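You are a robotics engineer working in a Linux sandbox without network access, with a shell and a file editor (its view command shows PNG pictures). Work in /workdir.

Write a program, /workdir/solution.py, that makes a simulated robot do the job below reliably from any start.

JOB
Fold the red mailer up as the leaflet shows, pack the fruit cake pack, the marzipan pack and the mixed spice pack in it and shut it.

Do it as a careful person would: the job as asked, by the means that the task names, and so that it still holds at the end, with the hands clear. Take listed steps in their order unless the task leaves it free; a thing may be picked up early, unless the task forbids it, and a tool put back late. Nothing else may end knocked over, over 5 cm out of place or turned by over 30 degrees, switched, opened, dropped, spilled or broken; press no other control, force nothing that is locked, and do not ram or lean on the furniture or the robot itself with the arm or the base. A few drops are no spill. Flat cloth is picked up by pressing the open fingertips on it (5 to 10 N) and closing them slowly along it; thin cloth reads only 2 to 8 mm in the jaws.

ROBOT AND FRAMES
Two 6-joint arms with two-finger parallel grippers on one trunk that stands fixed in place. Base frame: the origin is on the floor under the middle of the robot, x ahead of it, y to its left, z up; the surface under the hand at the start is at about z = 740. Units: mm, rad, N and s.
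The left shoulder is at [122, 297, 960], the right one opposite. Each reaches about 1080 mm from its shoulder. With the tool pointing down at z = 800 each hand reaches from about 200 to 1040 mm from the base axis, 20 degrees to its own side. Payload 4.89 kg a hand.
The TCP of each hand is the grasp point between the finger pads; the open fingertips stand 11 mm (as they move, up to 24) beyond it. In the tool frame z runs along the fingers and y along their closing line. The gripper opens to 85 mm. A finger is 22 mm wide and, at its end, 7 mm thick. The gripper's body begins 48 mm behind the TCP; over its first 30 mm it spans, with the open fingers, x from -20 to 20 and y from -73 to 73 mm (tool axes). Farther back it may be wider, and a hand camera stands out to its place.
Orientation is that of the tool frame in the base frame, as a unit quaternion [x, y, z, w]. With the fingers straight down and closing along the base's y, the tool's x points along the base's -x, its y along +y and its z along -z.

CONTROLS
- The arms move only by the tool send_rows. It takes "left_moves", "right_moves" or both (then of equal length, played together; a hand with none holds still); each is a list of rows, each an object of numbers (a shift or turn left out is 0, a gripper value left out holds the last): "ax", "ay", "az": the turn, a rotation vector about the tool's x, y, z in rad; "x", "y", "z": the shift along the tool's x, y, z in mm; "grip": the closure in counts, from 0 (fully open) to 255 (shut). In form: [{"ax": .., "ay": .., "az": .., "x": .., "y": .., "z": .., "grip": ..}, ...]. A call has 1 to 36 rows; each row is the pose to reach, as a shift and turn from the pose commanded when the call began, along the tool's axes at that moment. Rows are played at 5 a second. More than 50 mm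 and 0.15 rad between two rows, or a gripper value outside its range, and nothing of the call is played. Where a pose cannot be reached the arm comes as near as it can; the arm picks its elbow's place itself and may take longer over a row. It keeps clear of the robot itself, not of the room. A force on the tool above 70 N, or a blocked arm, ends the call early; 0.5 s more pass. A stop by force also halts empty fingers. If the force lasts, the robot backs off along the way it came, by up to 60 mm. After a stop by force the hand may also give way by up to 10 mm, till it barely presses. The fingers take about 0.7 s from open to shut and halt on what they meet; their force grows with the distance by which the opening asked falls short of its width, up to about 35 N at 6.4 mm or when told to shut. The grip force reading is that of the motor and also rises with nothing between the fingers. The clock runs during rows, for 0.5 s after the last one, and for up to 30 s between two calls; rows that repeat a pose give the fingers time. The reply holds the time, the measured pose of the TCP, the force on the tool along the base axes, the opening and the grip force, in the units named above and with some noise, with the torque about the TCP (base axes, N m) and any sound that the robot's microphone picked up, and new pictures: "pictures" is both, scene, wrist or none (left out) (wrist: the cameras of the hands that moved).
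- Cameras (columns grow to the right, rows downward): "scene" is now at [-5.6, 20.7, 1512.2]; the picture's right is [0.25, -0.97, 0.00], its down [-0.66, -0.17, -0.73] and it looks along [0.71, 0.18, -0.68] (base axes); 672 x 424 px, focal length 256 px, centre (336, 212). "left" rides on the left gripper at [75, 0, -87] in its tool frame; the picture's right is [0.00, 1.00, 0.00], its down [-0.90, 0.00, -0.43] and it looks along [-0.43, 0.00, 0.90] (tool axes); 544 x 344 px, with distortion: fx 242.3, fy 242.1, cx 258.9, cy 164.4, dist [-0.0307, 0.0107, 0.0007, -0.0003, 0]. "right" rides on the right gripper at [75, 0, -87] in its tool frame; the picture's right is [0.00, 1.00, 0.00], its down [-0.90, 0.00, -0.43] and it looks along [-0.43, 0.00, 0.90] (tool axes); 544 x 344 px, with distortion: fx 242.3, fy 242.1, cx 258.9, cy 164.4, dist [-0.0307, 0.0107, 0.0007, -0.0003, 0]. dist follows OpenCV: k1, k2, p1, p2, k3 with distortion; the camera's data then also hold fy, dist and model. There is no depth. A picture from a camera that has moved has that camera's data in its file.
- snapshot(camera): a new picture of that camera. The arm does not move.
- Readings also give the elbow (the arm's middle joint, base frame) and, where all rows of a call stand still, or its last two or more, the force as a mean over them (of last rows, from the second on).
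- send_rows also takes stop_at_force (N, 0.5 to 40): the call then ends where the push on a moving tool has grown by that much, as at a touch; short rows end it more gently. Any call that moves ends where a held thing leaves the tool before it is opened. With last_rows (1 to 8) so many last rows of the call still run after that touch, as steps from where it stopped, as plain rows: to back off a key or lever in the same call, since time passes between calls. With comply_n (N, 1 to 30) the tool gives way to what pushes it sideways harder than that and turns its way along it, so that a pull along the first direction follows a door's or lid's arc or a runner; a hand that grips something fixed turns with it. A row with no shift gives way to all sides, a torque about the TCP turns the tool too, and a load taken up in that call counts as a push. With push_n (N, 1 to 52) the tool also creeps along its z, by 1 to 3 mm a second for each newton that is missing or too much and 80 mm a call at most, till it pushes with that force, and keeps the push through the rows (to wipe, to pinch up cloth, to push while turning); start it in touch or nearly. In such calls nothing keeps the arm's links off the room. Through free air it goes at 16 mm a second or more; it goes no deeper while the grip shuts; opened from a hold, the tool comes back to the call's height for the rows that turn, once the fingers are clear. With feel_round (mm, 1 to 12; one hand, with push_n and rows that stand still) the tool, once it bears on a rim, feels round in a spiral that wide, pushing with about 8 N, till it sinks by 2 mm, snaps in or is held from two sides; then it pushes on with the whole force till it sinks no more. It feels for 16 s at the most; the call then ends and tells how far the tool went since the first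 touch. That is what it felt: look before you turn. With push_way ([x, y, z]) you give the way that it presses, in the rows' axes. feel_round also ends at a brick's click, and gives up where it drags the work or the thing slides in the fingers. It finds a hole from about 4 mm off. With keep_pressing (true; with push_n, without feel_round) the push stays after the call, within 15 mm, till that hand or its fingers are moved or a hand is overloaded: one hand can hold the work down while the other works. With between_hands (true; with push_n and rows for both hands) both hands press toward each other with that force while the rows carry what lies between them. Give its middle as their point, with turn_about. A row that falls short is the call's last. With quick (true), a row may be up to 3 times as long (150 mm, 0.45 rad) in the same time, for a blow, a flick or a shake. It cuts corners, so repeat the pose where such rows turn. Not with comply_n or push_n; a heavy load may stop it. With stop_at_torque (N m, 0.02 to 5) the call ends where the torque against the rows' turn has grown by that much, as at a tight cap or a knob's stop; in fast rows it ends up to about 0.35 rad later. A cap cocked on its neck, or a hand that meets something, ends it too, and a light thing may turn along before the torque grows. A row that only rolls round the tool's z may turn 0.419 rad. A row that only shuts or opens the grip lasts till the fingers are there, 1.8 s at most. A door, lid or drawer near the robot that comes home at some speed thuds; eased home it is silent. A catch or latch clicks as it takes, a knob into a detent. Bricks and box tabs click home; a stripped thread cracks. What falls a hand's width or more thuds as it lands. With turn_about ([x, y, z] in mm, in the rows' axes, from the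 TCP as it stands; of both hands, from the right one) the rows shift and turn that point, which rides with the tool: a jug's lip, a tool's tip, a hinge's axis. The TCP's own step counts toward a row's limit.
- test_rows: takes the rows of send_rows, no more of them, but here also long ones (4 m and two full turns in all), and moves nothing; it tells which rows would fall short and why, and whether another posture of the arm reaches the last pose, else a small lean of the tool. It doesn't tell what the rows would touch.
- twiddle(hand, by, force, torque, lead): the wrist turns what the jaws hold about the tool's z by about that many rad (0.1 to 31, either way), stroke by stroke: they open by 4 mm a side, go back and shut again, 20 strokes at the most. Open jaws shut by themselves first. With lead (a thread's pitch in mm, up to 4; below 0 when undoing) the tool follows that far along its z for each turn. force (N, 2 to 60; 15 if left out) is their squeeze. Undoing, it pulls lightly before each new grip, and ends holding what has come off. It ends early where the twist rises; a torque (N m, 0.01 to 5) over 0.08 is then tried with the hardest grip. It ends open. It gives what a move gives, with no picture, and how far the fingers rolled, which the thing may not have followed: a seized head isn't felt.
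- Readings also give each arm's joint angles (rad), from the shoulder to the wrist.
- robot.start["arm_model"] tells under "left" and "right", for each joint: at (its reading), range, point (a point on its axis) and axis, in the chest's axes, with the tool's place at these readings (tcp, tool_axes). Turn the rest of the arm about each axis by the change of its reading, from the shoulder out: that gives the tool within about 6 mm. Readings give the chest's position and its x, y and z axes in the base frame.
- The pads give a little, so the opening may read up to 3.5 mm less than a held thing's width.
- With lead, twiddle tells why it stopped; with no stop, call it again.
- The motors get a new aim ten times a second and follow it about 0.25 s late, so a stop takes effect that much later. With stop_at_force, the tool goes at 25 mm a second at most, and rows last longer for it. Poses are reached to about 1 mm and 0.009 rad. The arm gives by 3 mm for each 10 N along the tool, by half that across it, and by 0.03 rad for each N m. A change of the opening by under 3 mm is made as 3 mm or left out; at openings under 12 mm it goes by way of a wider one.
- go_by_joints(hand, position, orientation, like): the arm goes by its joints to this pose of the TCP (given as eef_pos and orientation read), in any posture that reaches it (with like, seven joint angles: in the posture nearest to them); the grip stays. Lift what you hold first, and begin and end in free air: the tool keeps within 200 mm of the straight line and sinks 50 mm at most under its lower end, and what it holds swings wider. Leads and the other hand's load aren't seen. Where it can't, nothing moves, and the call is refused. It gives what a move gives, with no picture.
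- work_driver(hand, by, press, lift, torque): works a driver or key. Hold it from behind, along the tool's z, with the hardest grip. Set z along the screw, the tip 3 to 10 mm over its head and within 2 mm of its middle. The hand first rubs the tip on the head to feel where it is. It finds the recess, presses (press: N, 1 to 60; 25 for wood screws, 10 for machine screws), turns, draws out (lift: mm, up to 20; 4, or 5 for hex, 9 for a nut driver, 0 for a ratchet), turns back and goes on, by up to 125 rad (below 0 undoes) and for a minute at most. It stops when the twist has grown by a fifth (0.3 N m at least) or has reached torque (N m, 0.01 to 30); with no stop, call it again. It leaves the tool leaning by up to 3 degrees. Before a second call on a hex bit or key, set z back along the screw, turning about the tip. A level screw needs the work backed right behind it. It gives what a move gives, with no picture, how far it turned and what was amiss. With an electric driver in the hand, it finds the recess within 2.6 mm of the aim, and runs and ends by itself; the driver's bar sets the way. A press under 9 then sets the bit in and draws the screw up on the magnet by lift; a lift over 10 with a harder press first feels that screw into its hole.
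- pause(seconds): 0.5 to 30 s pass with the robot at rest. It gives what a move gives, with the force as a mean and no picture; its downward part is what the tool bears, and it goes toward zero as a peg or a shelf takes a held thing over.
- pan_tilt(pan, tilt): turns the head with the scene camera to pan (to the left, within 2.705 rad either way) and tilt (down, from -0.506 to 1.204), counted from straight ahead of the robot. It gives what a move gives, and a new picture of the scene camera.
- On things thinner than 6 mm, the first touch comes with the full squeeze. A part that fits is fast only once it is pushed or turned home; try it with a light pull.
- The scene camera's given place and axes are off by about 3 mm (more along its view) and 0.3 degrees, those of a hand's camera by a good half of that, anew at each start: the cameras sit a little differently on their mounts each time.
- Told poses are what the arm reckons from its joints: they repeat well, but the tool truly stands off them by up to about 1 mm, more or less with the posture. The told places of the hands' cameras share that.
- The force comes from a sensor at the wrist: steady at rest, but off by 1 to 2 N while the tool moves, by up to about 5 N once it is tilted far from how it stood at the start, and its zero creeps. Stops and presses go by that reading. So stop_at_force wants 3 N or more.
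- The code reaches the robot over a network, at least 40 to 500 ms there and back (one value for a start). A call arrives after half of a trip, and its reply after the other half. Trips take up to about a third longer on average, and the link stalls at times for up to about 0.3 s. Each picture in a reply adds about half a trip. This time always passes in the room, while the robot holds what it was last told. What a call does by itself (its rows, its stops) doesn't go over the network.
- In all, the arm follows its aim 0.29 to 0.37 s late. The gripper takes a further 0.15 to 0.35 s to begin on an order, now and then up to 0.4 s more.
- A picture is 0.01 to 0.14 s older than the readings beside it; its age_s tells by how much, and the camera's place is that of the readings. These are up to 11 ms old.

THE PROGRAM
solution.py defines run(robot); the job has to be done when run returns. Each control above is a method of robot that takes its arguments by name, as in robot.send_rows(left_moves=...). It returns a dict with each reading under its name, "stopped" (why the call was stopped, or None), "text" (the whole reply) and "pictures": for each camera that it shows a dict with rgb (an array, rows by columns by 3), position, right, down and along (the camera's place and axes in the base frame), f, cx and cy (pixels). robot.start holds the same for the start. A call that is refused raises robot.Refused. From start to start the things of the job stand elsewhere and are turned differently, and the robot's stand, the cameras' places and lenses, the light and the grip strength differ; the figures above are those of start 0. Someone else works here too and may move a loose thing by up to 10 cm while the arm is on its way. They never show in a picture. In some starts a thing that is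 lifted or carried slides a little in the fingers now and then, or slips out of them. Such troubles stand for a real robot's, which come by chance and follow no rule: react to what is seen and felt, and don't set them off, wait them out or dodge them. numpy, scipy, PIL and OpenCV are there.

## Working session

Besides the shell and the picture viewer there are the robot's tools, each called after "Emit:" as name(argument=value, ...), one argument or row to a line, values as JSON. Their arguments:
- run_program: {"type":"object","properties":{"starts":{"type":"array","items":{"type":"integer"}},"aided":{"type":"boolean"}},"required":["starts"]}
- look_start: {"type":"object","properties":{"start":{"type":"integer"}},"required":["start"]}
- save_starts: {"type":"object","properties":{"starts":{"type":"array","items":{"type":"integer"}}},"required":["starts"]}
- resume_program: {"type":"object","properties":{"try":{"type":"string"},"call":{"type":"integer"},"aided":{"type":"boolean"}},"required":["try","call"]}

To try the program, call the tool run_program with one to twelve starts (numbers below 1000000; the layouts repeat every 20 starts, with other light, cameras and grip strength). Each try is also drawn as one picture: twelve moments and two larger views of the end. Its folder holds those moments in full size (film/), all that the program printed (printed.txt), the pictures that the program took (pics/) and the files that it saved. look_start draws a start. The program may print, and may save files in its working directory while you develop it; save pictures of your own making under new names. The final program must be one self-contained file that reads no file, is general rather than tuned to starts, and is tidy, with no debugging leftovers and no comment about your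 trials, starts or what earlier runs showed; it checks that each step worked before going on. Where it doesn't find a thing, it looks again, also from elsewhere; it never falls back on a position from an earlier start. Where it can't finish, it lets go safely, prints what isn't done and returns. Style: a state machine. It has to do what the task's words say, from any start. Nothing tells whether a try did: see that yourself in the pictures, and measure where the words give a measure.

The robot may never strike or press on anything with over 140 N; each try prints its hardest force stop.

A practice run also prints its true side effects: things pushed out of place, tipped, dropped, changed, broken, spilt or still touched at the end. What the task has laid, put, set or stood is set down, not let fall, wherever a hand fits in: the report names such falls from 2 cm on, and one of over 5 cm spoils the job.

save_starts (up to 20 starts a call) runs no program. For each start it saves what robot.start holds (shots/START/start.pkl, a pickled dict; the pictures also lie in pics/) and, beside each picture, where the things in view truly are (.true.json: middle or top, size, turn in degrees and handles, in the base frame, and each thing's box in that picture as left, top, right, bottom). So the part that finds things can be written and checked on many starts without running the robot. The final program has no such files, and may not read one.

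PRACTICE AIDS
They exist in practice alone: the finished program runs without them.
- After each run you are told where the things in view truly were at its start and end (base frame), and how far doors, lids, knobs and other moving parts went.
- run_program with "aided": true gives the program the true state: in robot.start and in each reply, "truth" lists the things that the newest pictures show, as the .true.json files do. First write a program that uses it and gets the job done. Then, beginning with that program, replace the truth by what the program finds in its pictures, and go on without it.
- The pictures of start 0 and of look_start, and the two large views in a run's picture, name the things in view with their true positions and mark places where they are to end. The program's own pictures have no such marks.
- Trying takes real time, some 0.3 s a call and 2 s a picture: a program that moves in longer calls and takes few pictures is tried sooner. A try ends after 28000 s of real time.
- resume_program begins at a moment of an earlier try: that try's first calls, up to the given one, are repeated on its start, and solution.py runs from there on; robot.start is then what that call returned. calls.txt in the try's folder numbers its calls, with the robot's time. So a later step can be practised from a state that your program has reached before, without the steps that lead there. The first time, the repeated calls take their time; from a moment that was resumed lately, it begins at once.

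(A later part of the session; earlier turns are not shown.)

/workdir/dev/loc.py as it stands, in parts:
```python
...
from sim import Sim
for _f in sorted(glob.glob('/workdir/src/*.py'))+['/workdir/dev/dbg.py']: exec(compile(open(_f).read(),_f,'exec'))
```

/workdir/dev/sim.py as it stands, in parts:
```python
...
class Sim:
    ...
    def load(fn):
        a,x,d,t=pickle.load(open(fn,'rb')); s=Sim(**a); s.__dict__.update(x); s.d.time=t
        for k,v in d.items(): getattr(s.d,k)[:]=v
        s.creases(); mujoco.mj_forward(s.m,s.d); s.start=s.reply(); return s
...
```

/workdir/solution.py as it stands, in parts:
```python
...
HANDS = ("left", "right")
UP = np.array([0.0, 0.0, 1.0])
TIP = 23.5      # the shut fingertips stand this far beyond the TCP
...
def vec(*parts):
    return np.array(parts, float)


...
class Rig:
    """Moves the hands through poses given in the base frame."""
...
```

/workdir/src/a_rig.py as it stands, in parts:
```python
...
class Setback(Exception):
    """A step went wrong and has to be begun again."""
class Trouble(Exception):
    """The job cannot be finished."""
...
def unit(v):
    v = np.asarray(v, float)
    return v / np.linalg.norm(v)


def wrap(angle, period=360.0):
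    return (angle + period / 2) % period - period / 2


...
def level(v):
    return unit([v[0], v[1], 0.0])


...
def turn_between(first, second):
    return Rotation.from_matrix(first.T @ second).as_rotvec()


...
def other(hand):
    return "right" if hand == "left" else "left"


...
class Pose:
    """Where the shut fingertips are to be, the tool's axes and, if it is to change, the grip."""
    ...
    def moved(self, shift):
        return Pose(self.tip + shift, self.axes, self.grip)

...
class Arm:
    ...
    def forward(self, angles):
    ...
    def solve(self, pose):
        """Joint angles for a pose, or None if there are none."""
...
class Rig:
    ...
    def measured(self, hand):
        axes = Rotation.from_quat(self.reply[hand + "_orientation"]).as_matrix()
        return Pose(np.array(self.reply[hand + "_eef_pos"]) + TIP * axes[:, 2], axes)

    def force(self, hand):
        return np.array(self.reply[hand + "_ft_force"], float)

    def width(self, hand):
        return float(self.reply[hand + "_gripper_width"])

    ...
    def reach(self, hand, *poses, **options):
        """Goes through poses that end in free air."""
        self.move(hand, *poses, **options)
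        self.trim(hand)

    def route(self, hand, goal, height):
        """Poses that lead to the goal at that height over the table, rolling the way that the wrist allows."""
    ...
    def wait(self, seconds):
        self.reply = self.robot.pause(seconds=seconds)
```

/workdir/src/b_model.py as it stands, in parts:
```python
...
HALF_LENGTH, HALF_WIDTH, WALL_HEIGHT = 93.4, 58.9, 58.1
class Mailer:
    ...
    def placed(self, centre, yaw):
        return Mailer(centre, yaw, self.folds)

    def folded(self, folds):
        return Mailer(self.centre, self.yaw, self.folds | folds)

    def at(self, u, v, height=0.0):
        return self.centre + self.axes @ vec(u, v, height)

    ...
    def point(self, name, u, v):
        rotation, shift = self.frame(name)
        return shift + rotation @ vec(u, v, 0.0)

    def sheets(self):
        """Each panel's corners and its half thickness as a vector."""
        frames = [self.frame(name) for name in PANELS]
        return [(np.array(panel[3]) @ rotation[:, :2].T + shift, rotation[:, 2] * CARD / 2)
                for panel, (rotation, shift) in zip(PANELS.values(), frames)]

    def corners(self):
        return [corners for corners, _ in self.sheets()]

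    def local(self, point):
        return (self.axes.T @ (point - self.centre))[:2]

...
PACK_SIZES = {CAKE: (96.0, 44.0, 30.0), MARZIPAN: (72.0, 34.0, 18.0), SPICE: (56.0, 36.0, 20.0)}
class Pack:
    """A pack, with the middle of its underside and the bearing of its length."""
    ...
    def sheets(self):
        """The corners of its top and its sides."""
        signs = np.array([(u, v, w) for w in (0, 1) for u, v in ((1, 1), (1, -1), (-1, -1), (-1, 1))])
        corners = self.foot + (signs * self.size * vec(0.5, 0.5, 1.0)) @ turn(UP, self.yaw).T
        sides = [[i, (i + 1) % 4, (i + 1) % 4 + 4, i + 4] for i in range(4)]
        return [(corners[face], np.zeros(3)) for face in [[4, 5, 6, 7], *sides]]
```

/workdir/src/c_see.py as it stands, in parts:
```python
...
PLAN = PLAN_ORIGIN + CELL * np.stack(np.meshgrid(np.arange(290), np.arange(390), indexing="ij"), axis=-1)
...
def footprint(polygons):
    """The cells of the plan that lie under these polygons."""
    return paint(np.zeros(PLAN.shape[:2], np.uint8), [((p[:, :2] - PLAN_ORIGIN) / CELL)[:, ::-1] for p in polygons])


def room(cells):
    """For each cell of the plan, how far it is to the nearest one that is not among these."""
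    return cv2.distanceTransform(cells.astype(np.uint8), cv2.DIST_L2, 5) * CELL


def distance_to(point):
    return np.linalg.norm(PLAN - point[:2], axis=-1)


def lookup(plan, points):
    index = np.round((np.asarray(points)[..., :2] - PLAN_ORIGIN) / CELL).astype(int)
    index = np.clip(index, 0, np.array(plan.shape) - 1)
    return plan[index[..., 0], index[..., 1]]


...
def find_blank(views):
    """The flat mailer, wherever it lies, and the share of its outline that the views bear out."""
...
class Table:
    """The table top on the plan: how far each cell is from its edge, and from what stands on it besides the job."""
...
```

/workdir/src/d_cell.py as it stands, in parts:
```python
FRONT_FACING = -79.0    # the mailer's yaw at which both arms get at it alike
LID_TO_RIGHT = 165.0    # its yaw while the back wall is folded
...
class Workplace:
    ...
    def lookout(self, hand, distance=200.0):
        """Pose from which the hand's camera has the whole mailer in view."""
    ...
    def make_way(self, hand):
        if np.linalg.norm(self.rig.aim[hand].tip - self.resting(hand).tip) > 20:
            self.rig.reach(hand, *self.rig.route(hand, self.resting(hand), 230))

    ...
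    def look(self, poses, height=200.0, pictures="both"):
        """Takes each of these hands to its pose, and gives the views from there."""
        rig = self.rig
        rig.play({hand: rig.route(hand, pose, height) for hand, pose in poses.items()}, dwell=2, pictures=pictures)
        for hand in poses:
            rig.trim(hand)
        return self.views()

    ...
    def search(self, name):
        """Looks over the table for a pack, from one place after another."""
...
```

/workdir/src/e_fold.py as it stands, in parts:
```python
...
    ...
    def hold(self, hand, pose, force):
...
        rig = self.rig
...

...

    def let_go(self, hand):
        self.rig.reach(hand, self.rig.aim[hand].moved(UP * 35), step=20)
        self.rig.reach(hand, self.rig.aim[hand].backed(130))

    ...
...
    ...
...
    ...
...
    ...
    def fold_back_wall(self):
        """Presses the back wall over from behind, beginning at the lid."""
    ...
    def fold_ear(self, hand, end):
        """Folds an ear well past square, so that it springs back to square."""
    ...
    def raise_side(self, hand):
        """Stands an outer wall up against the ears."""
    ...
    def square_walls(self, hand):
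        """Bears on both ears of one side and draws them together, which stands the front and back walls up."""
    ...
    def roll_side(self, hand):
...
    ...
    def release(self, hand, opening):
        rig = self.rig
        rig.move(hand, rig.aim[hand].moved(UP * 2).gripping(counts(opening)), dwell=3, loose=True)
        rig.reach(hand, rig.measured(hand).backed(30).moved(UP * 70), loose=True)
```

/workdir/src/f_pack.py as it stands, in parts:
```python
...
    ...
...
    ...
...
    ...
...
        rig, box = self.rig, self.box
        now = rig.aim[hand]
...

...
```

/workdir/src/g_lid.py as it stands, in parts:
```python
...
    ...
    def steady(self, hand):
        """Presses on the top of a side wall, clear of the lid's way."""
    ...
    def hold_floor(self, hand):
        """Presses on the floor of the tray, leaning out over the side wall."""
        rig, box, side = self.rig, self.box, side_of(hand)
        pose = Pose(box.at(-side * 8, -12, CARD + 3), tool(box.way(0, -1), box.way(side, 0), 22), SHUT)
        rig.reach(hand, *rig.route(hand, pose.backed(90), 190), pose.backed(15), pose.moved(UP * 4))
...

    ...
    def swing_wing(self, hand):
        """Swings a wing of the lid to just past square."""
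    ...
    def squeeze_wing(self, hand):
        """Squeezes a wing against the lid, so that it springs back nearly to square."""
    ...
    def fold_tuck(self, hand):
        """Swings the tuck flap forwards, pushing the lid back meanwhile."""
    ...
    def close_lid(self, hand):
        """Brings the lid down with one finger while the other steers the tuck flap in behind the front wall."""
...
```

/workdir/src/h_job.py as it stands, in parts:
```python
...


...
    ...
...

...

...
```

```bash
ROLL_PATH = ((180, 240, 86), (135, 195, 97), (100, 160, 106), (86, 146, 110), (65, 125, 97), (59, 119, 75),
             (57.5, 115, 61.5), (59, 110, 52), (61, 103, 41), (66, 98, 30), (72, 97, 23), (78, 96, 17))


class Folder(Workplace):
    """The moves that fold the mailer into a tray."""

    def holding(self, hand, box, u, v, tilt):
        """Pose for pressing on the base, leaning to the hand's own side."""
        for swing in (0, 15, 30, 45):
            out = turn(UP, -swing * side_of(hand)) @ own_side(hand)
            pose = Pose(box.at(u, v, CARD + FACE * np.sin(np.radians(tilt))), leaning(out, tilt), SHUT)
            if self.suits(hand, pose, 0.5):
                return pose
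        return None

    def bear_down(self, hand, pose, force, way=-UP):
        """Presses on from just above the pose and keeps pressing."""
        self.rig.push(hand, way, force, keep_pressing=True, dwell=1)
        if abs(self.rig.measured(hand).tip[2] - pose.tip[2]) > 9:
            raise Setback(f"the {hand} hand did not come down on the mailer")

    def hold(self, hand, pose, force):
        if pose is None:
            raise Setback(f"the {hand} hand cannot reach the mailer")
        rig = self.rig
        rig.reach(hand, *rig.route(hand, pose.backed(130).moved(UP * 20), 0), pose.moved(UP * 20), pose.moved(UP * 4))
        self.bear_down(hand, pose, force)

    def hold_base(self, hand):
        self.hold(hand, self.holding(hand, self.box, side_of(hand) * 22, -3, 35), 25)

    def let_go(self, hand):
        self.rig.reach(hand, self.rig.aim[hand].moved(UP * 35), step=20)
        self.rig.reach(hand, self.rig.aim[hand].backed(130))

    def prise(self, hand, hinge, out, length, axes, force):
        """Lifts a flat flap by the friction on its edge until its crease takes a set, and comes down before the edge."""
        rig = self.rig
        start = Pose(hinge + out * (length + FACE + 6), axes, SHUT)
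        rig.reach(hand, *rig.route(hand, start.moved(UP * 15), 120), start.moved(UP * 3))
        if lookup(self.table.inside, start.tip) > 25:
            rig.push(hand, -UP, 5, dwell=3)
            start = rig.aim[hand].moved(UP * 0.6)
        rig.move(hand, start)
        rig.push(hand, -out, force, dwell=8)
        for low, high in ((0, 12), (12, 32), (32, 54)):
            now = rig.aim[hand].moved(-arc(length, out, low))
            rig.push(hand, -arc(1.0, out, low * 1.4), force,
                     *[now.moved(arc(length, out, angle)) for angle in np.linspace(low, high, 7)[1:]])
        rig.reach(hand, Pose((*start.tip[:2], rig.aim[hand].tip[2]), axes).moved(out * 8), start.moved(UP * 12 + out * 8))

    def front_wall_plan(self, box):
        """The hand that folds the front wall, its axes, and the other hand's pose. None if they cannot reach."""
        out = box.way(0, -1)
        hand = "right" if out @ own_side("right") > 0 else "left"
        sign = 1.0 if box.way(1, 0) @ own_side(hand) > 0 else -1.0
        holder = self.holding(other(hand), box, -22 * sign, 30, 45)
        for camera in (out, -out):
            poses = [Pose(box.at(u, v, height), tool(camera)) for u in (-30, 30) for v, height in ((-142, 0), (-30, 90))]
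            if holder and all(self.suits(hand, pose) for pose in poses) and self.pinches([box]):
                return hand, tool(camera), holder
        return None

    def fold_front_wall(self, hand, axes):
        rig, box, out = self.rig, self.box, self.box.way(0, -1)
        side = box.way(1, 0) @ own_side(hand)
        hinge = box.at(40 * side, -HALF_WIDTH)
        line = [(66, 3), (54, 3), (47, 14), (38, 24), (20, 34), (0, 38)]
        path = [Pose(hinge + out * (ahead + FACE) + UP * height, axes, SHUT) for ahead, height in line]
        bend = [box.folded({"front wall": angle}).point("front wall", 40 * side, -HALF_WIDTH - 44)
                for angle in (105, 122, 140, 158)]
        path += [Pose(point + out * (FACE + 1) + UP, axes) for point in bend]
        if box.folds["front wall"] < 16:
            self.prise(hand, box.at(-22 * np.sign(side), -HALF_WIDTH), out, 57.3, axes, 16)
        else:
            rig.reach(hand, *rig.route(hand, path[0].moved(UP * 10), 120))
        rig.move(hand, *path, step=15)
        rig.wait(4.0)
        rig.reach(hand, *path[-2:-7:-1], path[-6].moved(out * 15 + UP * 60))

    def drag(self, shift):
        """Draws the flat mailer along by pressing on it. It follows the finger about half way."""
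        rig, home = self.rig, level(self.rig.arm["left"].foot - self.box.centre)
        pose = Pose(self.box.at(0, 45, CARD + FACE * np.sin(np.radians(35))) - shift / 2, leaning(home, 35), SHUT)
        self.hold("left", pose, 14)
        rig.push("left", -UP, 14, rig.aim["left"].moved(2 * shift), step=12)
        self.let_go("left")

    def pinches(self, stages):
        """Poses in which the left hand takes the mailer by its front wall through these places, if it can."""
        arm = self.rig.arm["left"]

        def pinch(stage, sign, tilt=0.0, lift=0.0):
            pose = Pose(stage.at(0, -HALF_WIDTH, 18), tool(stage.way(sign, 0)))
            return pose.turned(stage.at(0, -HALF_WIDTH), stage.way(1, 0), tilt).moved(UP * lift)

        for sign in (1, -1):
            path = [pinch(stages[0], sign), pinch(stages[0], sign, 0, 1), *(pinch(stage, sign, 24, 9) for stage in stages),
                    pinch(stages[-1], sign, 8, 3), pinch(stages[-1], sign)]
            if all(arm.reaches(pose) for pose in path) and np.abs(np.diff([arm.solve(p)[-1] for p in path])).max() < 2:
                return path
        return None

    def take_front_wall(self, pose):
        rig, box = self.rig, self.box
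        above = pose.moved(box.way(0, -1) * 32 * np.cos(np.radians(box.folds["front wall"]))).gripping(counts(56))
        rig.reach("left", *rig.route("left", above.moved(UP * 70), 240), above.moved(UP * 52))
        if not rig.move("left", above.moved(UP * 20), pose, stop_at_force=8):
            raise Setback("the fingers did not get over the front wall")
        rig.move("left", pose.gripping(SHUT), dwell=4, loose=True)
        if not 0.8 < rig.width("left") < 7:
            raise Setback("the front wall is not in the fingers")

    def leave_front_wall(self):
        now = self.rig.aim["left"].gripping(counts(50))
        away = now.moved(self.box.way(0, -1) * 6)
        self.rig.reach("left", now, away, away, away.moved(UP * 80), loose=True)

    def carry(self, stages):
        """Carries the mailer by its front wall through as many of these places as the wrist allows."""
        for count in range(len(stages), 1, -1):
            path = self.pinches(stages[:count])
            if path:
                break
        else:
            raise Trouble("the left hand cannot carry the mailer")
        self.take_front_wall(path[0])
        self.rig.move("left", *path[1:4], step=25, swing=0.11)
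        self.box = stages[count - 1]
        self.rig.move("left", *path[4:], step=25, swing=0.11)
        self.leave_front_wall()

    def crease_back_wall(self):
        """The right hand pins the back wall while the left one lifts the base against it."""
        rig, box = self.rig, self.box
        out, across = box.way(0, 1), box.way(1, 0)
        front, back = (box.at(0, v, CARD / 2) for v in (-HALF_WIDTH, HALF_WIDTH))
        self.take_front_wall(Pose(box.at(0, -HALF_WIDTH, 18), tool(across)))
        self.hold("right", Pose(box.at(0, 104, CARD + FACE * np.sin(np.radians(50))), tool(out, out, 50), SHUT), 30)
        start = rig.aim["left"]
        path = [start.turned(front, across, angle * 0.65).turned(back, across, -angle) for angle in range(0, 85, 7)]
        rig.move("left", *path, step=20)
        rig.wait(4.0)
        rig.move("left", *path[-2:6:-1], step=25)
        self.let_go("right")
        rig.reach("right", rig.aim["right"].moved(out * 110))
        rig.move("left", *path[6::-1], step=25)
        self.leave_front_wall()

    def fold_back_wall(self):
        """Presses the back wall over from behind, beginning at the lid."""
        rig, box, out = self.rig, self.box, self.box.way(0, 1)
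        axes = tool(out, out, 50)
        path = [box.folded({"back wall": angle, "lid": 0.0}).touching("back wall", 0, HALF_WIDTH + radius, axes)
                for angle, radius in BACK_PATH]
        rig.reach("right", *rig.route("right", Pose(box.at(0, 300, 70), axes, SHUT), 200))
        self.hold("left", self.holding("left", box, 0, -3, 31), 35)
        rig.move("right", *path, step=12)
        rig.wait(4.0)
        rig.reach("right", *path[-2:-6:-1], path[-5].moved(out * 45), path[-5].moved(out * 150 + UP * 40), step=25)
        self.let_go("left")

    def fold_ear(self, hand, end):
        """Folds an ear well past square, so that it springs back to square."""
        rig, box, side = self.rig, self.box, side_of(hand)
        ear, wall, sign = f"{hand} {end} ear", f"{end} wall", 1.0 if end == "back" else -1.0
        out, path = box.way(side, 0), []
        for angle, give, tilt, swing in EAR_PATH:
            axes = leaning(turn(UP, -swing * side * (end == "back")) @ out, tilt)
            bent = box.folded({ear: angle, wall: box.folds[wall] + give})
            path.append(bent.touching(ear, side * 131, sign * (HALF_WIDTH + 22), axes))
        outside = path[0].moved(box.way(0, sign) * 34 - out * 6).gripping(SHUT)
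        rig.reach(hand, outside.moved(out * 60 + UP * 70), outside.moved(out * 25), outside)
        rig.move(hand, *path, step=15)
        rig.wait(4.0)
        rig.reach(hand, *path[-2:2:-1], path[3].moved(out * 50 + UP * 20), step=25)

    def raise_side(self, hand):
        """Stands an outer wall up against the ears."""
        rig, box, side = self.rig, self.box, side_of(hand)
        out, hinge = box.way(side, 0), box.at(side * HALF_LENGTH, 0)
        axes = leaning(out, 45)
        path = [Pose(hinge + out * ahead + UP * 9.5, axes, SHUT) for ahead in (140, 89)]
        path += [Pose(hinge + UP * CARD / 2 + arc(82, out, angle) - axes[:, 0] * FACE, axes) for angle in range(24, 106, 9)]
        if box.folds[f"{hand} outer wall"] < 14:
            self.prise(hand, hinge + out * WALL_HEIGHT, out, 61.2, tool(-out), 11)
        rig.reach(hand, path[0])
        rig.move(hand, *path[1:], step=9)
        rig.wait(2.0)
        rig.reach(hand, *path[-2:-6:-1], path[-5].moved(out * 35), path[-5].moved(out * 70 + UP * 60), step=25)

    def square_walls(self, hand):
        """Bears on both ears of one side and draws them together, which stands the front and back walls up."""
        rig, box, side = self.rig, self.box, side_of(hand)
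        pose = Pose(box.at(side * 88, 0, 66 - draw_back(80)), tool(box.way(-side, 0)), counts(80))
        rig.reach(hand, *rig.route(hand, pose.moved(UP * 25), 200))
        rig.reach(hand, pose.moved(UP * 4), pose, dwell=2, loose=True)
        rig.push(hand, -UP, 10, dwell=2, loose=True)
        rig.push(hand, -UP, 18, rig.aim[hand].gripping(counts(66)), dwell=2, keep_pressing=True, loose=True)

    def straddle(self, hand, inner, outer, height):
        """Pose, leaning to the front, with the pads that far from the middle and their low corners that high."""
        box, opening = self.box, outer - inner
        axes = tool(box.way(0, -1), box.way(0, -1), 40)
        corner = box.at(side_of(hand) * (inner + outer) / 2, 20, height)
        return Pose(corner - FACE * axes[:, 0] + axes[:, 2] * draw_back(opening), axes, counts(opening))

    def roll_side(self, hand):
        """Rolls an inner wall over the ears and presses it down until its tabs click. Tells whether they did.

        The hand then keeps hold of the wall.
        """
        rig, clicks = self.rig, self.rig.clicks
        path = [self.straddle(hand, *stage) for stage in ROLL_PATH]
        rig.reach(hand, *rig.route(hand, path[0], 170))
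        rig.move(hand, *path[1:4], step=12, loose=True)
        rig.move(hand, *path[4:], step=5, loose=True)
        for height in (12, 8, 14, 8):
            pinch = self.straddle(hand, 86.5, 93.5, height)
            rig.move(hand, pinch.gripping(SHUT), dwell=7, loose=True)
            rig.move(hand, *[pinch.gripping(counts(14))] * 2, pinch, dwell=3, loose=True)
            for _ in range(3):
                rig.push(hand, -UP, 52, dwell=6, loose=True)
                if rig.clicks > clicks:
                    rig.push(hand, -UP, 15, rig.aim[hand].gripping(SHUT), keep_pressing=True, dwell=3, loose=True)
                    return True
            rig.reach(hand, rig.aim[hand].moved(UP * 32).gripping(counts(26)), step=12, dwell=2, loose=True)
        return False

    def release(self, hand, opening):
        rig = self.rig
        rig.move(hand, rig.aim[hand].moved(UP * 2).gripping(counts(opening)), dwell=3, loose=True)
        rig.reach(hand, rig.measured(hand).backed(30).moved(UP * 70), loose=True)
EOF
rm src/d_fold.py src/e_pack.py; mv src/f_lid.py src/g_lid.py
cat > src/f_pack.py <<'EOF'


# For each pack: where it is set down in the mailer, where it is pushed from there, and its turn.
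STOWAGE = {SPICE: ((24, -12), (52, -12), 90), MARZIPAN: ((-14, 0), (-14, 32), 0), CAKE: ((-22, -15), (-22, -15), 0)}


class Grasp:
    """A way to hold a pack: where the camera points seen from its length, and the tilt towards the camera."""

    def __init__(self, hand, camera, tilt):
        self.hand, self.camera, self.tilt = hand, camera, tilt

    def span(self, pack):
        return pack.size[1] if self.camera % 180 == 0 else pack.size[0]

    def opening(self, pack):
        return min(85.0, self.span(pack) + 26)

    def pose(self, pack):
        """The pose in which the fingertips stand beside the pack. The cake is held high, to clear the front wall."""
        camera, tilt = heading(pack.yaw + self.camera), np.radians(self.tilt)
        axes = tool(camera, camera, self.tilt)
        height = (19.0 if pack.name == CAKE and not self.tilt else 6.0) + FACE * np.sin(tilt)
        tips = pack.foot + UP * height - camera * np.tan(tilt) * (pack.size[2] - height) / 2
        return Pose(tips + axes[:, 2] * draw_back(self.span(pack)), axes)


class Packer(Workplace):
    """The moves that handle the packs."""

    def grasps(self, pack, for_packing=False):
        """The grasps that the arms can take, the better ones first."""
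        hands = sorted(HANDS, key=lambda hand: np.linalg.norm(self.rig.arm[hand].foot - pack.foot))
        ways = [(0, 180)] if for_packing or pack.name == CAKE else [(0, 180), (90, 270)]
        neighbours = room(footprint([other_pack.sheets()[0][0] for other_pack in self.packs.values()
                                     if other_pack.name != pack.name]) == 0)
        for tilt in (0,) if for_packing else (0, 20, 32, 42):
            for cameras in ways:
                for hand in hands:
                    home = self.rig.arm[hand].foot - pack.foot
                    camera = max(cameras, key=lambda angle: heading(pack.yaw + angle) @ home)
                    grasp = Grasp(hand, camera, tilt)
                    pose = grasp.pose(pack)
                    fingers = [pose.tip + pose.axes[:, 1] * sign * (grasp.opening(pack) / 2 + 4) for sign in (1, -1)]
                    if lookup(neighbours, fingers).min() >= 15 and all(
                            self.suits(hand, pose.moved(UP * lift), bend) for lift, bend in ((0, 0.35), (70, 0.2))):
                        yield grasp

    def take(self, name, grasp):
        """Looks at a pack from close by, and picks it up gently."""
        rig, hand, before = self.rig, grasp.hand, self.packs[name]
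        self.make_way(other(hand))
        hover = rig.arm[hand].raised(grasp.pose(before), TABLE + 110).gripping(counts(grasp.opening(before)))
        views = self.look({hand: hover}, 240 if self.box.folds["back wall"] > 20 else 130, "wrist")
        if not self.spot_pack(name, views, before.foot):
            self.search(name)
            raise Setback(f"the {name} was not where it had been")
        pack = self.packs[name]
        pack.yaw = before.yaw + wrap(pack.yaw - before.yaw, 180)
        if np.linalg.norm(pack.foot - before.foot) > 30 or abs(pack.yaw - before.yaw) > 25:
            raise Setback(f"the {name} has been moved")
        pose, span = grasp.pose(pack), grasp.span(pack)
        rig.move(hand, pose.moved(UP * 55), pose.moved(UP * 32))
        if not rig.move(hand, pose, step=8, stop_at_force=5):
            raise Setback(f"the fingers met the {name}")
        rig.move(hand, pose.gripping(counts(span - 2.4)), dwell=5)
        if abs(rig.width(hand) - span) > 3 or rig.reply[hand + "_finger_force"] < 2:
            rig.move(hand, pose.gripping(counts(grasp.opening(pack))), dwell=3)
            raise Setback(f"the {name} is not in the fingers")
        self.held = pack, grasp
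        rig.move(hand, pose.moved(UP * 36), step=15)

    def still_held(self):
        if self.held and self.rig.reply[self.held[1].hand + "_finger_force"] < 1.5:
            self.held = None
        return self.held is not None

    def set_down(self, place):
        """Lowers the pack from over that place until it stands, and lets go of it."""
        if not self.still_held():
            raise Setback(f"the {place.name} has slipped out")
        rig, grasp = self.rig, self.held[1]
        pose = grasp.pose(place)
        rig.move(grasp.hand, pose.moved(UP * 26), step=25)
        rig.move(grasp.hand, pose.moved(-UP * 0.5), step=5, stop_at_force=4)
        now = rig.aim[grasp.hand]
        if now.tip[2] > pose.tip[2] + 14:
            raise Setback(f"something is under the {place.name}")
        rig.move(grasp.hand, now.gripping(counts(grasp.span(place) + 5)), dwell=3)
        self.held, self.packs[place.name] = None, place
        rig.reach(grasp.hand, pose.moved(UP * 30), pose.moved(UP * 68), step=25)

    def put(self, place):
        """Carries the pack, low over the table, to another place on it."""
        hand, pose = self.held[1].hand, self.held[1].pose(place)
        lift = 36 if self.box.folds["front wall"] < 20 else 70
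        self.rig.move(hand, *self.rig.route(hand, pose.moved(UP * lift), pose.tip[2] + lift - TABLE), step=35)
        self.set_down(place)

    def parking(self, pack, grasp, free):
        """The nearest of the free places at which the pack can be set down, and picked up again for packing."""
        arm, free = self.rig.arm[grasp.hand], free - pack.radius
        for other_pack in self.packs.values():
            if other_pack.name != pack.name:
                free = np.minimum(free, distance_to(other_pack.foot) - 125)
        cells = PLAN[(free > 0) & (distance_to(arm.foot) < 850) & (distance_to(arm.foot) > 450)][::3]
        costs = np.linalg.norm(cells - pack.foot[:2], axis=1) + 0.5 * np.linalg.norm(cells - self.spot[:2], axis=1)
        for cell in cells[np.argsort(costs)][::5][:40]:
            place = Pack(pack.name, (*cell, TABLE), bearing(arm.foot[:2] - cell) - grasp.camera)
            if self.suits(grasp.hand, grasp.pose(place), 0.5) and any(self.grasps(place, for_packing=True)):
                return place
        return None

    def park(self, name, free):
        for grasp in self.grasps(self.packs[name]):
            place = self.parking(self.packs[name], grasp, free)
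            if place:
                self.take(name, grasp)
                self.put(place)
                return
        raise Trouble(f"the {name} cannot be moved to a free place")

    def stow(self, name, grasp):
        """Takes a pack round the side of the mailer, under the lid's flaps, and sets it on the floor."""
        self.take(name, grasp)
        rig, box, hand = self.rig, self.box, grasp.hand
        (u, v), _, crosswise = STOWAGE[name]
        camera = box.way(0, -1) if crosswise else box.way(side_of(hand), 0)
        place = Pack(name, box.at(u, v, CARD), bearing(camera) - grasp.camera)
        pose = grasp.pose(place)
        far, deep = box.local(self.packs[name].foot)
        side = np.sign(far)

        def over(at_u, at_v, lift):
            return pose.moved(box.at(at_u, at_v, lift) - place.foot)

        if abs(far) < 230:
            rig.move(hand, rig.aim[hand].moved(box.at(side * 230, deep) - box.at(far, deep)), step=35)
        rig.move(hand, *rig.route(hand, over(side * 190, -45, 36), 0), over(side * 165, -45, 70), over(u, -45, 70),
                 over(u, v, 70), step=35)
        self.set_down(place)

    def nudge(self, hand, name):
        """Pushes a pack along the floor, to where the open fingers would not fit between it and the wall."""
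        rig, box, pack = self.rig, self.box, self.packs[name]
        start, goal, crosswise = STOWAGE[name]
        way = box.way(*np.subtract(goal, start))
        opening, reach = (0, BACK) if crosswise else (26, FACE)
        behind = way * (pack.size[1] / 2 + reach) - UP * 5
        first = Pose(pack.foot - behind - way * 5, tool(box.way(0, -1)), counts(opening))
        last = first.moved(way * (5 + way @ (box.at(*goal) - pack.foot)))
        rig.reach(hand, *[first.moved(UP * 66)] * 4, first.moved(UP * 26))
        if rig.move(hand, first, step=5, stop_at_force=4):
            rig.move(hand, last, last, last.moved(-way * 4), step=7)
        rig.reach(hand, rig.aim[hand].moved(UP * 66), step=25)

    def overlook(self, hand):
        """Views of the mailer's floor from straight above."""
        rig, box = self.rig, self.box
        now = rig.aim[hand]
        rig.move(hand, now.moved(box.way(0, -1) * max(0.0, box.local(now.tip)[1] + 45)))
        return self.look({hand: Pose(box.at(0, -45, 170), tool(box.way(side_of(hand), 0)), OPEN)}, 170)

    def inside(self, name, views):
        """The pack, if the views show it on the floor of the mailer."""
        return find_pack(views, name, footprint(self.box.corners()[:1]) > 0, TABLE + CARD)
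EOF
python3 - <<'EOF'
s=open('/workdir/src/g_lid.py').read()
s=s.replace('''class Closer:
    """The moves that shut the mailer."""
''','''# Place of the fingertips along the lid and before it, their opening, and how far the lid gives.
SQUEEZE_PATH = ((122, 26, 56, 0), (100, 26, 56, 1), (88, 28, 56, 2), (74, 30, 54, 2), (63, 29, 40, 4), (52, 18.5, 21, 5))


class Closer(Folder):
    """The moves that fold the lid's flaps and shut the mailer."""
''')
s=s[:s.rindex('\n\nSQUEEZE_PATH')]
s=s.replace("box.centre[2] + 170","170").replace("box.centre[2] + 190","190").replace("wide.tip[2] + 70","wide.tip[2] + 70 - TABLE").replace("box.centre[2] + 260","260")
s=s.replace("rig.push(hand, unit(-UP - out * 0.25), 38, keep_pressing=True, dwell=1)","self.bear_down(hand, pose, 38, unit(-UP - out * 0.25))")
s=s.replace("rig.push(hand, -UP, 32, keep_pressing=True, dwell=1)","self.bear_down(hand, pose, 32)")
s=s.replace("self.fine(hand, path[1:],","rig.move(hand, *path[1:],").replace("self.fine(hand, path,","rig.move(hand, *path,")
s=s.replace('''self.fine(hand, [self.astride(hand, point, point + arc(opening, ahead, rise))
                         for point''','''rig.move(hand, *[self.astride(hand, point, point + arc(opening, ahead, rise))
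                         for point''')
import re
s=re.sub(r' *self\.note\(.*\n','',s)
s=s.replace("rig.reach(hand, path[0].backed(20), path[0])","rig.reach(hand, *rig.route(hand, path[0].backed(20), 0), path[0])")
s=s.replace('''        path = [wide(*stage) for stage in ((box.folds["lid"] - 12, 14), (8, 10), (20, 22), (30, 30))]
''','''        clear = min(box.folds["lid"] - 12, 30)
        path = [wide(clear, max(14, clear))] + [wide(lid, rise) for lid, rise in ((8, 10), (20, 22), (30, 30)) if lid > clear]
''')
s=s.replace('''    def press_lid(self, hand):
''','''    def press_lid(self, hand):
        """Presses the lid home. Tells whether it went down level with the walls."""
''')
s=s.replace('''        rig.reach(hand, *[pose.moved(UP * 70)] * 3)
''','''        rig.reach(hand, *rig.route(hand, pose.moved(UP * 70), 0), dwell=2)
''')
s=s.replace('''        rig.push(hand, -UP, 16, dwell=8)
        rig.reach(hand, pose.moved(UP * 90))''','''        rig.push(hand, -UP, 16, dwell=20)
        height = rig.measured(hand).tip[2] - TABLE
        rig.reach(hand, pose.moved(UP * 90))
        return height < WALL_HEIGHT + 7''')
open('/workdir/src/g_lid.py','w').write(s)
EOF
cat > src/h_job.py <<'EOF'


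def work_spot(table, arms):
    """The place on the table at which both arms have the most room round the mailer."""
    right, left = (distance_to(arms[hand].foot) for hand in ("right", "left"))
    margin = np.min([table.inside - 105, (865 - right) / 2, (left - 570) / 2, (table.clear - 310) / 2], axis=0)
    score = np.minimum(margin, 12) - distance_to(vec(690, 160)) / 20
    return vec(*PLAN[np.unravel_index(score.argmax(), score.shape)], TABLE)


def carry_stages(box, centre, yaw, table):
    """Places that lead the mailer to a new one: the short or the long way round, whichever keeps off the leaflet."""
    short = wrap(yaw - box.yaw)
    share = np.linspace(0.0, 1.0, 13)
    early, late = np.minimum(2 * share, 1), np.maximum(2 * share - 1, 0)
    options = []
    for turning in (short, short - 360 * np.sign(short)):
        for delay, (moves, turns) in enumerate(((share, share), (early, late), (late, early))):
            stages = [box.placed(box.centre + (centre - box.centre) * moved, box.yaw + turning * turned)
                      for moved, turned in zip(moves, turns)]
            gaps = np.array([lookup(table.clear, np.vstack(stage.corners())).min() for stage in stages])
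            options.append((np.maximum(50 - gaps, 0).sum() + abs(turning) / 4 + 5 * delay, stages))
    return min(options, key=lambda option: option[0])[1]


class Job(Closer, Packer):
    """The state machine. Each state does one step, checks it, and names the state that follows."""

    # For each state: how often it may be entered, and what is left undone if the job ends there.
    STATES = {
        "survey": (3, "finding the mailer and the packs"),
        "clear_table": (22, "making room round the mailer"),
        "fetch": (7, "drawing the mailer within reach"),
        "front_wall": (5, "folding the front wall"),
        "move_to_spot": (6, "moving the mailer to the work spot"),
        "back_wall": (6, "folding the back wall"),
        "turn_to_front": (5, "turning the mailer to the front"),
        "ears": (7, "folding the ears"),
        "outer_walls": (8, "raising the outer walls"),
        "inner_walls": (6, "locking the inner walls"),
        "lid_flaps": (9, "folding the lid's wings and tuck flap"),
        "pack": (14, "packing"),
        "shut": (4, "shutting the lid"),
    }

    def __init__(self, robot):
        super().__init__(robot)
        self.locked, self.packed = [], []

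    def run(self):
        state, visits, shaken = "survey", Counter(), False
        while state != "done":
            visits[state] += 1
            try:
                if visits[state] > self.STATES[state][0]:
                    raise Trouble("it did not work in several attempts")
                if shaken:
                    self.recover()
                state, shaken = getattr(self, state)(), False
            except (Setback, self.rig.robot.Refused) as setback:
                print(f"Setback in {self.STATES[state][1]}: {setback}")
                shaken = True
            except Trouble as trouble:
                self.give_up(state, trouble)
                return
        print("The mailer is folded, packed and shut.")

    def withdraw(self):
        """Sets down what is held, and lifts both hands off the work."""
        rig = self.rig
        if self.still_held():
            pack, grasp = self.held
            rig.move(grasp.hand, rig.aim[grasp.hand].moved(UP * max(0.0, TABLE + 95 - rig.aim[grasp.hand].tip[2])))
            self.put(pack)
        for hand in HANDS:
            if rig.measured(hand).tip[2] < TABLE + 190:
                self.release(hand, 60 if rig.width(hand) > 0.8 else 0)

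    def recover(self):
        self.withdraw()
        if self.box:
            self.spot_packs(self.observe())

    def give_up(self, state, trouble):
        steps = [step for _, step in self.STATES.values()][list(self.STATES).index(state):]
        print(f"Stopped because {trouble}. Not done: {', '.join(steps)}.")
        try:
            self.withdraw()
            for hand in HANDS:
                self.make_way(hand)
        except (Setback, self.rig.robot.Refused) as setback:
            print(f"The hands could not be drawn back all the way: {setback}")

    def spot_packs(self, views):
        """Notes where the views show loose packs to have been moved to."""
        for name, before in list(self.packs.items()):
            if name not in self.packed and self.spot_pack(name, views, before.foot):
                if np.linalg.norm(self.packs[name].foot - before.foot) < 20:
                    self.packs[name] = before

    def at_spot(self, yaw):
        return np.linalg.norm(self.box.centre - self.spot) < 25 and abs(wrap(self.box.yaw - yaw)) < 8

    def free_room(self):
        """For each cell of the plan, how far it is from where the mailer will pass, from the leaflet and from the edge."""
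        box = self.box
        stages = [box]
        if box.folds["back wall"] < 20:
            stages = carry_stages(box, self.spot, LID_TO_RIGHT, self.table)
        swept = footprint([corners for stage in stages for corners in stage.corners()])
        return np.min([room(swept == 0) - 45, distance_to(self.spot) - 265, self.table.inside, self.table.clear], axis=0)

    def survey(self):
        views = self.views(self.rig.robot.start)
        box, support = find_blank(views)
        for pan in (0.5, 0.0, -0.4):
            if support > 0.8:
                break
            for hand in HANDS:
                self.make_way(hand)
            views += self.views(self.rig.robot.pan_tilt(pan=pan, tilt=0.75))
            box, support = find_blank(views)
        if support <= 0.8:
            raise Trouble("the flat mailer is nowhere to be seen")
        self.table, self.box = Table(views), box
        self.spot = work_spot(self.table, self.rig.arm)
        views += self.observe()
        for name in PACK_SIZES:
            if not self.spot_pack(name, views):
                self.search(name)
        return "clear_table"

    def clear_table(self):
        free = self.free_room()
        sweep = np.minimum(free + 1000 * (self.table.inside < 45), 1000)
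        for name, pack in self.packs.items():
            in_the_way = lookup(sweep, pack.sheets()[0][0]).min() < 0
            if in_the_way or not any(self.grasps(pack, for_packing=True)):
                self.park(name, free - 15)
                self.cleared = False
                return "clear_table"
        if self.box.folds["front wall"] > 70:
            return "move_to_spot"
        return "front_wall" if self.front_wall_plan(self.box) else "fetch"
EOF
```

```text
(no output)
```

```bash
cd /workdir; python3 - <<'EOF'
s=open('src/h_job.py').read()
s=s[:s.index('    def free_room(self):')]+'''    def elbow_room(self):
        """For each cell of the plan, how far it is from where the mailer and the hands will pass."""
        stages = carry_stages(self.box, self.spot, LID_TO_RIGHT, self.table)
        swept = footprint([corners for stage in stages for corners in stage.corners()])
        return np.minimum(room(swept == 0) - 40, distance_to(self.spot) - 262)

    def confirm(self, hand):
        """Makes sure that the mailer was not moved while the other hand went to hold it."""
        before = self.box
        self.observe([hand])
        shift = np.linalg.norm(self.box.centre - before.centre) + 2 * abs(wrap(self.box.yaw - before.yaw))
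        if shift > 14:
            raise Setback("the mailer has been moved")
        if shift < 5:
            self.box = before

    def survey(self):
        views = self.views(self.rig.robot.start)
        box, support = find_blank(views)
        for pan in (0.5, 0.0, -0.4):
            if support > 0.8:
                break
            for hand in HANDS:
                self.make_way(hand)
            views += self.views(self.rig.robot.pan_tilt(pan=pan, tilt=0.75))
            box, support = find_blank(views)
        if support <= 0.8:
            raise Trouble("the flat mailer is nowhere to be seen")
        self.table, self.box = Table(views), box
        self.spot = work_spot(self.table, self.rig.arm)
        views += self.observe()
        for name in PACK_SIZES:
            if not self.spot_pack(name, views):
                self.search(name)
        return "clear_table"

    def clear_table(self):
        """Parks the packs that lie in the way or out of easy reach."""
        gap = self.elbow_room()
        for name, pack in self.packs.items():
            if lookup(gap, pack.sheets()[0][0]).min() < 0 or not any(self.grasps(pack, for_packing=True)):
                self.park(name, np.min([gap - 8, self.table.inside - 12, self.table.clear - 30], axis=0))
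                self.spot_packs(self.observe())
                return "clear_table"
        return "front_wall" if self.box.folds["front wall"] < 68 and self.box.folds["back wall"] < 20 else "move_to_spot"

    def fetch(self):
        box, way = self.box, level(self.spot - self.box.centre)
        reachable = (length for length in (10, 25, 40) if self.front_wall_plan(box.placed(box.centre + way * length, box.yaw)))
        self.make_way("right")
        self.drag(way * (next(reachable, 45) + 15))
        self.spot_packs(self.observe())
        return "clear_table"

    def front_wall(self):
        plan = self.front_wall_plan(self.box)
        if plan is None:
            return "fetch"
        hand, axes, holder = plan
        self.hold(other(hand), holder, 35)
        self.confirm(hand)
        self.expected = {"front wall": 85}
        self.fold_front_wall(hand, axes)
        self.let_go(other(hand))
        self.spot_packs(self.observe())
        return "clear_table"

    def move_to_spot(self):
        if self.at_spot(LID_TO_RIGHT):
            return "back_wall"
        self.make_way("right")
        self.carry(carry_stages(self.box, self.spot, LID_TO_RIGHT, self.table))
        self.spot_packs(self.observe())
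        return "clear_table"

    def back_wall(self):
        angle = self.box.folds["back wall"]
        if angle > 62:
            return "turn_to_front"
        if not self.at_spot(LID_TO_RIGHT):
            return "move_to_spot"
        if angle < 24:
            self.expected = {"back wall": 38, "front wall": 77}
            self.crease_back_wall()
        else:
            self.expected = {"back wall": 74, "lid": -27}
            self.fold_back_wall()
        self.observe()
        return "back_wall"

    def turn_to_front(self):
        if self.at_spot(FRONT_FACING):
            return "ears"
        self.make_way("right")
        self.carry(carry_stages(self.box, self.spot, FRONT_FACING, self.table))
        self.observe()
        return "turn_to_front"

    def ears(self):
        for hand in ("right", "left"):
            ends = [end for end in ("back", "front") if self.box.folds[f"{hand} {end} ear"] < 76]
            if ends:
                self.hold_base(other(hand))
                for end in ends:
                    self.expected[f"{hand} {end} ear"] = 92
                    self.fold_ear(hand, end)
                self.let_go(other(hand))
                self.observe()
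                return "ears"
        return "outer_walls"

    def outer_walls(self):
        for hand in ("left", "right"):
            if self.box.folds[f"{hand} outer wall"] < 35:
                self.hold_base(other(hand))
                self.expected = {f"{hand} outer wall": 52, f"{hand} inner wall": 21}
                self.raise_side(hand)
                self.let_go(other(hand))
                self.observe()
                return "outer_walls"
        return "inner_walls"

    def lock(self, hand):
        """Rolls one side in, and notes that its panels stand square if its tabs click."""
        panels = [f"{hand} {name}" for name in ("outer wall", "wall top", "inner wall", "front ear", "back ear")]
        self.expected = dict(zip(panels, (85, 55, 100)))
        if not self.roll_side(hand):
            raise Setback(f"the tabs of the {hand} wall did not click")
        square = dict.fromkeys([*panels, "front wall", "back wall"], 90.0)
        self.box, self.expected = self.box.folded(square), {}
        self.springy = [name for name in self.springy if name not in square]
        self.locked.append(hand)

    def inner_walls(self):
        if len(self.locked) == 2:
            return "lid_flaps"
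        if self.locked:
            self.steady("right")
        else:
            self.square_walls("left")
            self.lock("right")
            self.rig.reach("left", self.rig.aim["left"].moved(UP * 80), loose=True)
            self.observe(["left"])
        self.lock("left")
        for hand in HANDS:
            self.release(hand, 36)
        self.observe()
        return "inner_walls"

    def lid_flaps(self):
        folds = self.box.folds
        hand = next((hand for hand in ("right", "left") if folds[f"{hand} lid wing"] < 78), None)
        if hand:
            self.hold_floor(other(hand))
            self.expected = {f"{hand} lid wing": 88}
            if folds[f"{hand} lid wing"] < 40:
                self.swing_wing(hand)
            self.squeeze_wing(hand)
        elif folds["tuck flap"] < 48:
            hand = "left"
            self.hold_floor(other(hand))
            self.expected = {"tuck flap": 64}
            self.fold_tuck(hand)
        else:
            return "pack"
        self.rig.reach(hand, *self.rig.route(hand, self.lookout(hand), 200))
        self.let_go(other(hand))
        self.spot_packs(self.observe())
        return "lid_flaps"

    def pack(self):
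        name = next((name for name in STOWAGE if name not in self.packed), None)
        if name is None:
            self.observe()
            return "shut"
        if name not in self.packs:
            self.search(name)
        grasp = next(self.grasps(self.packs[name], for_packing=True), None)
        if np.all(np.abs(self.box.local(self.packs[name].foot)) < (HALF_LENGTH, HALF_WIDTH)):
            hand = "right"
            self.make_way("left")
        elif grasp is None:
            self.park(name, np.min([distance_to(self.spot) - 230, self.table.inside - 12, self.table.clear - 30], axis=0))
            return "pack"
        else:
            hand = grasp.hand
            self.stow(name, grasp)
        for _ in range(3):
            views = self.overlook(hand)
            self.measure(views)
            pack = self.inside(name, views)
            if pack is None:
                del self.packs[name]
                raise Setback(f"the {name} is not in the mailer")
            self.packs[name] = pack
            start, goal, _ = STOWAGE[name]
            if np.subtract(goal, start) @ (goal - self.box.local(pack.foot)) <= 4 * np.linalg.norm(np.subtract(goal, start)):
                break
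            self.nudge(hand, name)
        self.packed.append(name)
        return "pack"

    def shut(self):
        if self.box.folds["lid"] < 72:
            self.steady("right")
            self.expected = {"lid": 90, "tuck flap": 90}
            self.close_lid("left")
            self.let_go("right")
        level_with_walls = self.press_lid("left")
        self.rig.wait(5.0)
        self.expected["lid"] = 90
        self.observe()
        return "done" if level_with_walls and self.box.folds["lid"] > 80 else "shut"


def run(robot):
    Job(robot).run()
'''
open('src/h_job.py','w').write(s)
s=open('src/e_fold.py').read()
s=s.replace('''        if box.folds[f"{hand} outer wall"] < 14:''','''        if box.point(f"{hand} inner wall", side * 212.7, 0)[2] < TABLE + 13:''')
open('src/e_fold.py','w').write(s)
EOF
cat > dev/ghost.py <<'EOF'
"""Kinematic dry run of the whole job on a saved start: reach, arm-arm, walls."""
import sys,glob,json,pickle,time
for _f in sorted(glob.glob('/workdir/src/*.py')): exec(compile(open(_f).read(),_f,'exec'))
np.set_printoptions(precision=0,suppress=True,linewidth=200)
def caller():
    f=sys._getframe(2); n=[]
    while f:
        if any(k in f.f_code.co_filename for k in('e_fold','f_pack','g_lid','d_cell','h_job')): n.append(f.f_code.co_name)
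        f=f.f_back
    return '/'.join(n[::-1][1:3])
class Ghost:
    class Refused(Exception): pass
    def __init__(s,k):
        s.start=st=pickle.load(open(f'/workdir/shots/{k}/start.pkl','rb')); s.t=0; s.calls=0; s.pics=0; s.worst={}
        r=Rig(s); s.arm=r.arm; s.p=dict(r.aim); s.q={h:s.arm[h].zero.copy() for h in HANDS}; s.w={h:85. for h in HANDS}; s.job=None
    def low(s,key,v):
        if v<s.worst.get(key,(1e9,))[0]: s.worst[key]=(v,caller())
    def links(s,h):
        p,R,P,X=s.arm[h].forward(s.q[h]); n=X[1]*(1 if (P[1]-P[0])@X[1]>0 else -1)
        L=[(P[1],P[2]+n*138,58),(P[2],P[3],45),(P[3]-n*30,P[4],42),(P[4]-unit(P[5]-P[4])*45,P[5],42),(P[5]-R[:,2]*55,p-R[:,2]*110,42),(p+R@vec(85,0,-100),p+R@vec(60,0,-100),22),(p+R@vec(0,55,-60),p+R@vec(0,-55,-60),18)]
        t=np.linspace(0,1,7)[:,None]
        return np.vstack([a+t*(b-a) for a,b,r in L]),np.repeat([r for a,b,r in L],7)
    def reply(s,text=''):
        r=dict(stopped=None,text=text,pictures={})
        for h in HANDS:
            r[h+'_eef_pos']=s.p[h].tcp; r[h+'_orientation']=Rotation.from_matrix(s.p[h].axes).as_quat(); r[h+'_ft_force']=[0,0,0]; r[h+'_finger_force']=6
            r[h+'_gripper_width']=s.w[h]+(2.4 if 'take' in caller() else 0)
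        return r
    def pause(s,seconds): s.t+=seconds; return s.reply()
    def send_rows(s,left_moves=None,right_moves=None,pictures=None,push_n=None,push_way=None,**kw):
        mv={h:r for h,r in(('left',left_moves),('right',right_moves)) if r}; p0=dict(s.p); n=len(next(iter(mv.values()))); s.t+=n*.2+.8; s.calls+=1; s.pics+=bool(pictures)
        for i in range(n):
            for h in mv:
                r=mv[h][i]; R=p0[h].axes@Rotation.from_rotvec([r['ax'],r['ay'],r['az']]).as_matrix(); new=Pose(p0[h].tcp+p0[h].axes@[r['x'],r['y'],r['z']]+TIP*R[:,2],R)
                assert np.linalg.norm(new.tcp-s.p[h].tcp)<50 and np.linalg.norm(turn_between(s.p[h].axes,R))<.15,caller()
                s.p[h]=new
                if 'grip' in r: s.w[h]=85*(1-r['grip']/255)
                if i%2 and i<n-1: continue
                q=s.arm[h].solve(new)
                if q is None: s.low(h+' UNREACH',-1); continue
                if abs(q[-1]-s.q[h][-1])>2: s.low(h+' WRAP',-1)
                s.q[h]=q; s.low(h+' elbow',q[2]*100); s.low(h+' j6',(3.054-abs(q[-1]))*100); s.low(h+' foot',np.linalg.norm((new.wrist-s.arm[h].foot)[:2]))
            if i%2 and i<n-1: continue
            (A,a),(B,b)=s.links('left'),s.links('right'); s.low('arms',(np.linalg.norm(A[:,None]-B[None],axis=-1)-a[:,None]-b[None]).min())
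            for h,P,r in(('left',A,a),('right',B,b)):
                s.low(h+' wall',(s.wall[1]-P[:,:2]@s.wall[0]-r).min()); s.low(h+' leaf',(np.linalg.norm(P[:,None]-s.leaf[None],axis=-1).min(1)-r).min())
        return s.reply('click' if push_n==52 else '')
class GJob(Job):
    def observe(s,hands=HANDS):
        s.look({h:s.lookout(h) for h in hands}); s.box=s.box.folded(s.expected); s.expected={}; return []
    def measure(s,v,anywhere=False): return True
    def spot_pack(s,name,views,near=None):
        if name not in s.packs: t=s.T[name]; s.packs[name]=Pack(name,(*t['centre'][:2],740),t['yaw'])
        return True
    def inside(s,name,views): return s.packs[name]
    def nudge(s,hand,name): super().nudge(hand,name); s.packs[name]=Pack(name,s.box.at(*STOWAGE[name][1],3),s.packs[name].yaw)
    def drag(s,shift): super().drag(shift); s.box=s.box.placed(s.box.centre+shift,s.box.yaw); s.log.append(f'drag{np.linalg.norm(shift):.0f}')
    def press_lid(s,h): super().press_lid(h); return True
    def put(s,place): g=s.held[1]; s.log.append(f'{place.name[:4]}:{g.hand[0]}{g.camera}/{g.tilt}>{place.foot[:2]}'); super().put(place)
    def stow(s,name,g): s.log.append(g.hand[0].upper()); super().stow(name,g)
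    def carry(s,st): y=s.box.yaw; super().carry(st); s.log.append(f'turn{s.box.yaw-y:.0f}'); s.stages+=st
def go(k):
    g=Ghost(k); j=GJob(g); j.log=[]; j.stages=[]; j.T={}
    for c in('scene','left','right'):
        for t in json.load(open(f'/workdir/shots/{k}/pics/000_{c}.true.json'))['things']: j.T[t['name']]=t
    tb=Table(j.views(g.start)); n=vec(1,-1)/2**.5 if k in(0,7,8,11,13,14,15,18) else vec(1,0); m=vec(-n[1],n[0])
    P=PLAN[tb.inside>0]; g.wall=(n,(P@n).max()); L=PLAN[tb.clear==0]; d=(L@n).min(); F=L[L@n<d+35]@m
    g.leaf=np.array([[*(n*(d+.45*z)+m*x),740+z] for z in range(0,311,30) for x in np.linspace(F.min(),F.max(),14)])
    t0=time.time(); j.run()
    print(k,'W',j.spot[:2],' '.join(j.log),f'| {g.t:.0f}s {g.calls} calls {g.pics} looks cpu {time.time()-t0:.0f}')
    lim={'UNREACH':0,'WRAP':0,'elbow':22,'j6':8,'foot':320,'arms':25,'wall':70,'leaf':50}
    print('    ',[f'{a} {v:.0f} {c}' for a,(v,c) in g.worst.items() if v<lim[a.split()[-1]]],flush=True)
for k in sys.argv[1:]: go(int(k))
EOF
time python3 dev/ghost.py 9 0
```

```text
Setback in moving the mailer to the work spot: the front wall is not in the fingers
Setback in moving the mailer to the work spot: the front wall is not in the fingers
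Setback in moving the mailer to the work spot: the front wall is not in the fingers
Setback in moving the mailer to the work spot: the front wall is not in the fingers
Setback in moving the mailer to the work spot: the front wall is not in the fingers
Setback in moving the mailer to the work spot: the front wall is not in the fingers
Stopped because it did not work in several attempts. Not done: moving the mailer to the work spot, folding the back wall, turning the mailer to the front, folding the ears, raising the outer walls, locking the inner walls, folding the lid's wings and tuck flap, packing, shutting the lid.
9 W [700. 125.] marz:l0/0>[640. 530.] mixe:l0/0>[900. 525.] | 232s 86 calls 12 looks cpu 2
     ['arms 25 front_wall/fold_front_wall']
Setback in moving the mailer to the work spot: the front wall is not in the fingers
Setback in moving the mailer to the work spot: the front wall is not in the fingers
Setback in moving the mailer to the work spot: the front wall is not in the fingers
Setback in moving the mailer to the work spot: the front wall is not in the fingers
Setback in moving the mailer to the work spot: the front wall is not in the fingers
Setback in moving the mailer to the work spot: the front wall is not in the fingers
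Stopped because it did not work in several attempts. Not done: moving the mailer to the work spot, folding the back wall, turning the mailer to the front, folding the ears, raising the outer walls, locking the inner walls, folding the lid's wings and tuck flap, packing, shutting the lid.
0 W [645. 180.] frui:l0/32>[ 620. -215.] marz:l0/0>[365. -25.] mixe:l0/0>[ 505. -165.] drag60 drag55 | 309s 109 calls 16 looks cpu 2
     ['right wall 68 move_to_spot/make_way']
real	0m4.719s
user	0m4.749s
sys	0m0.104s
```

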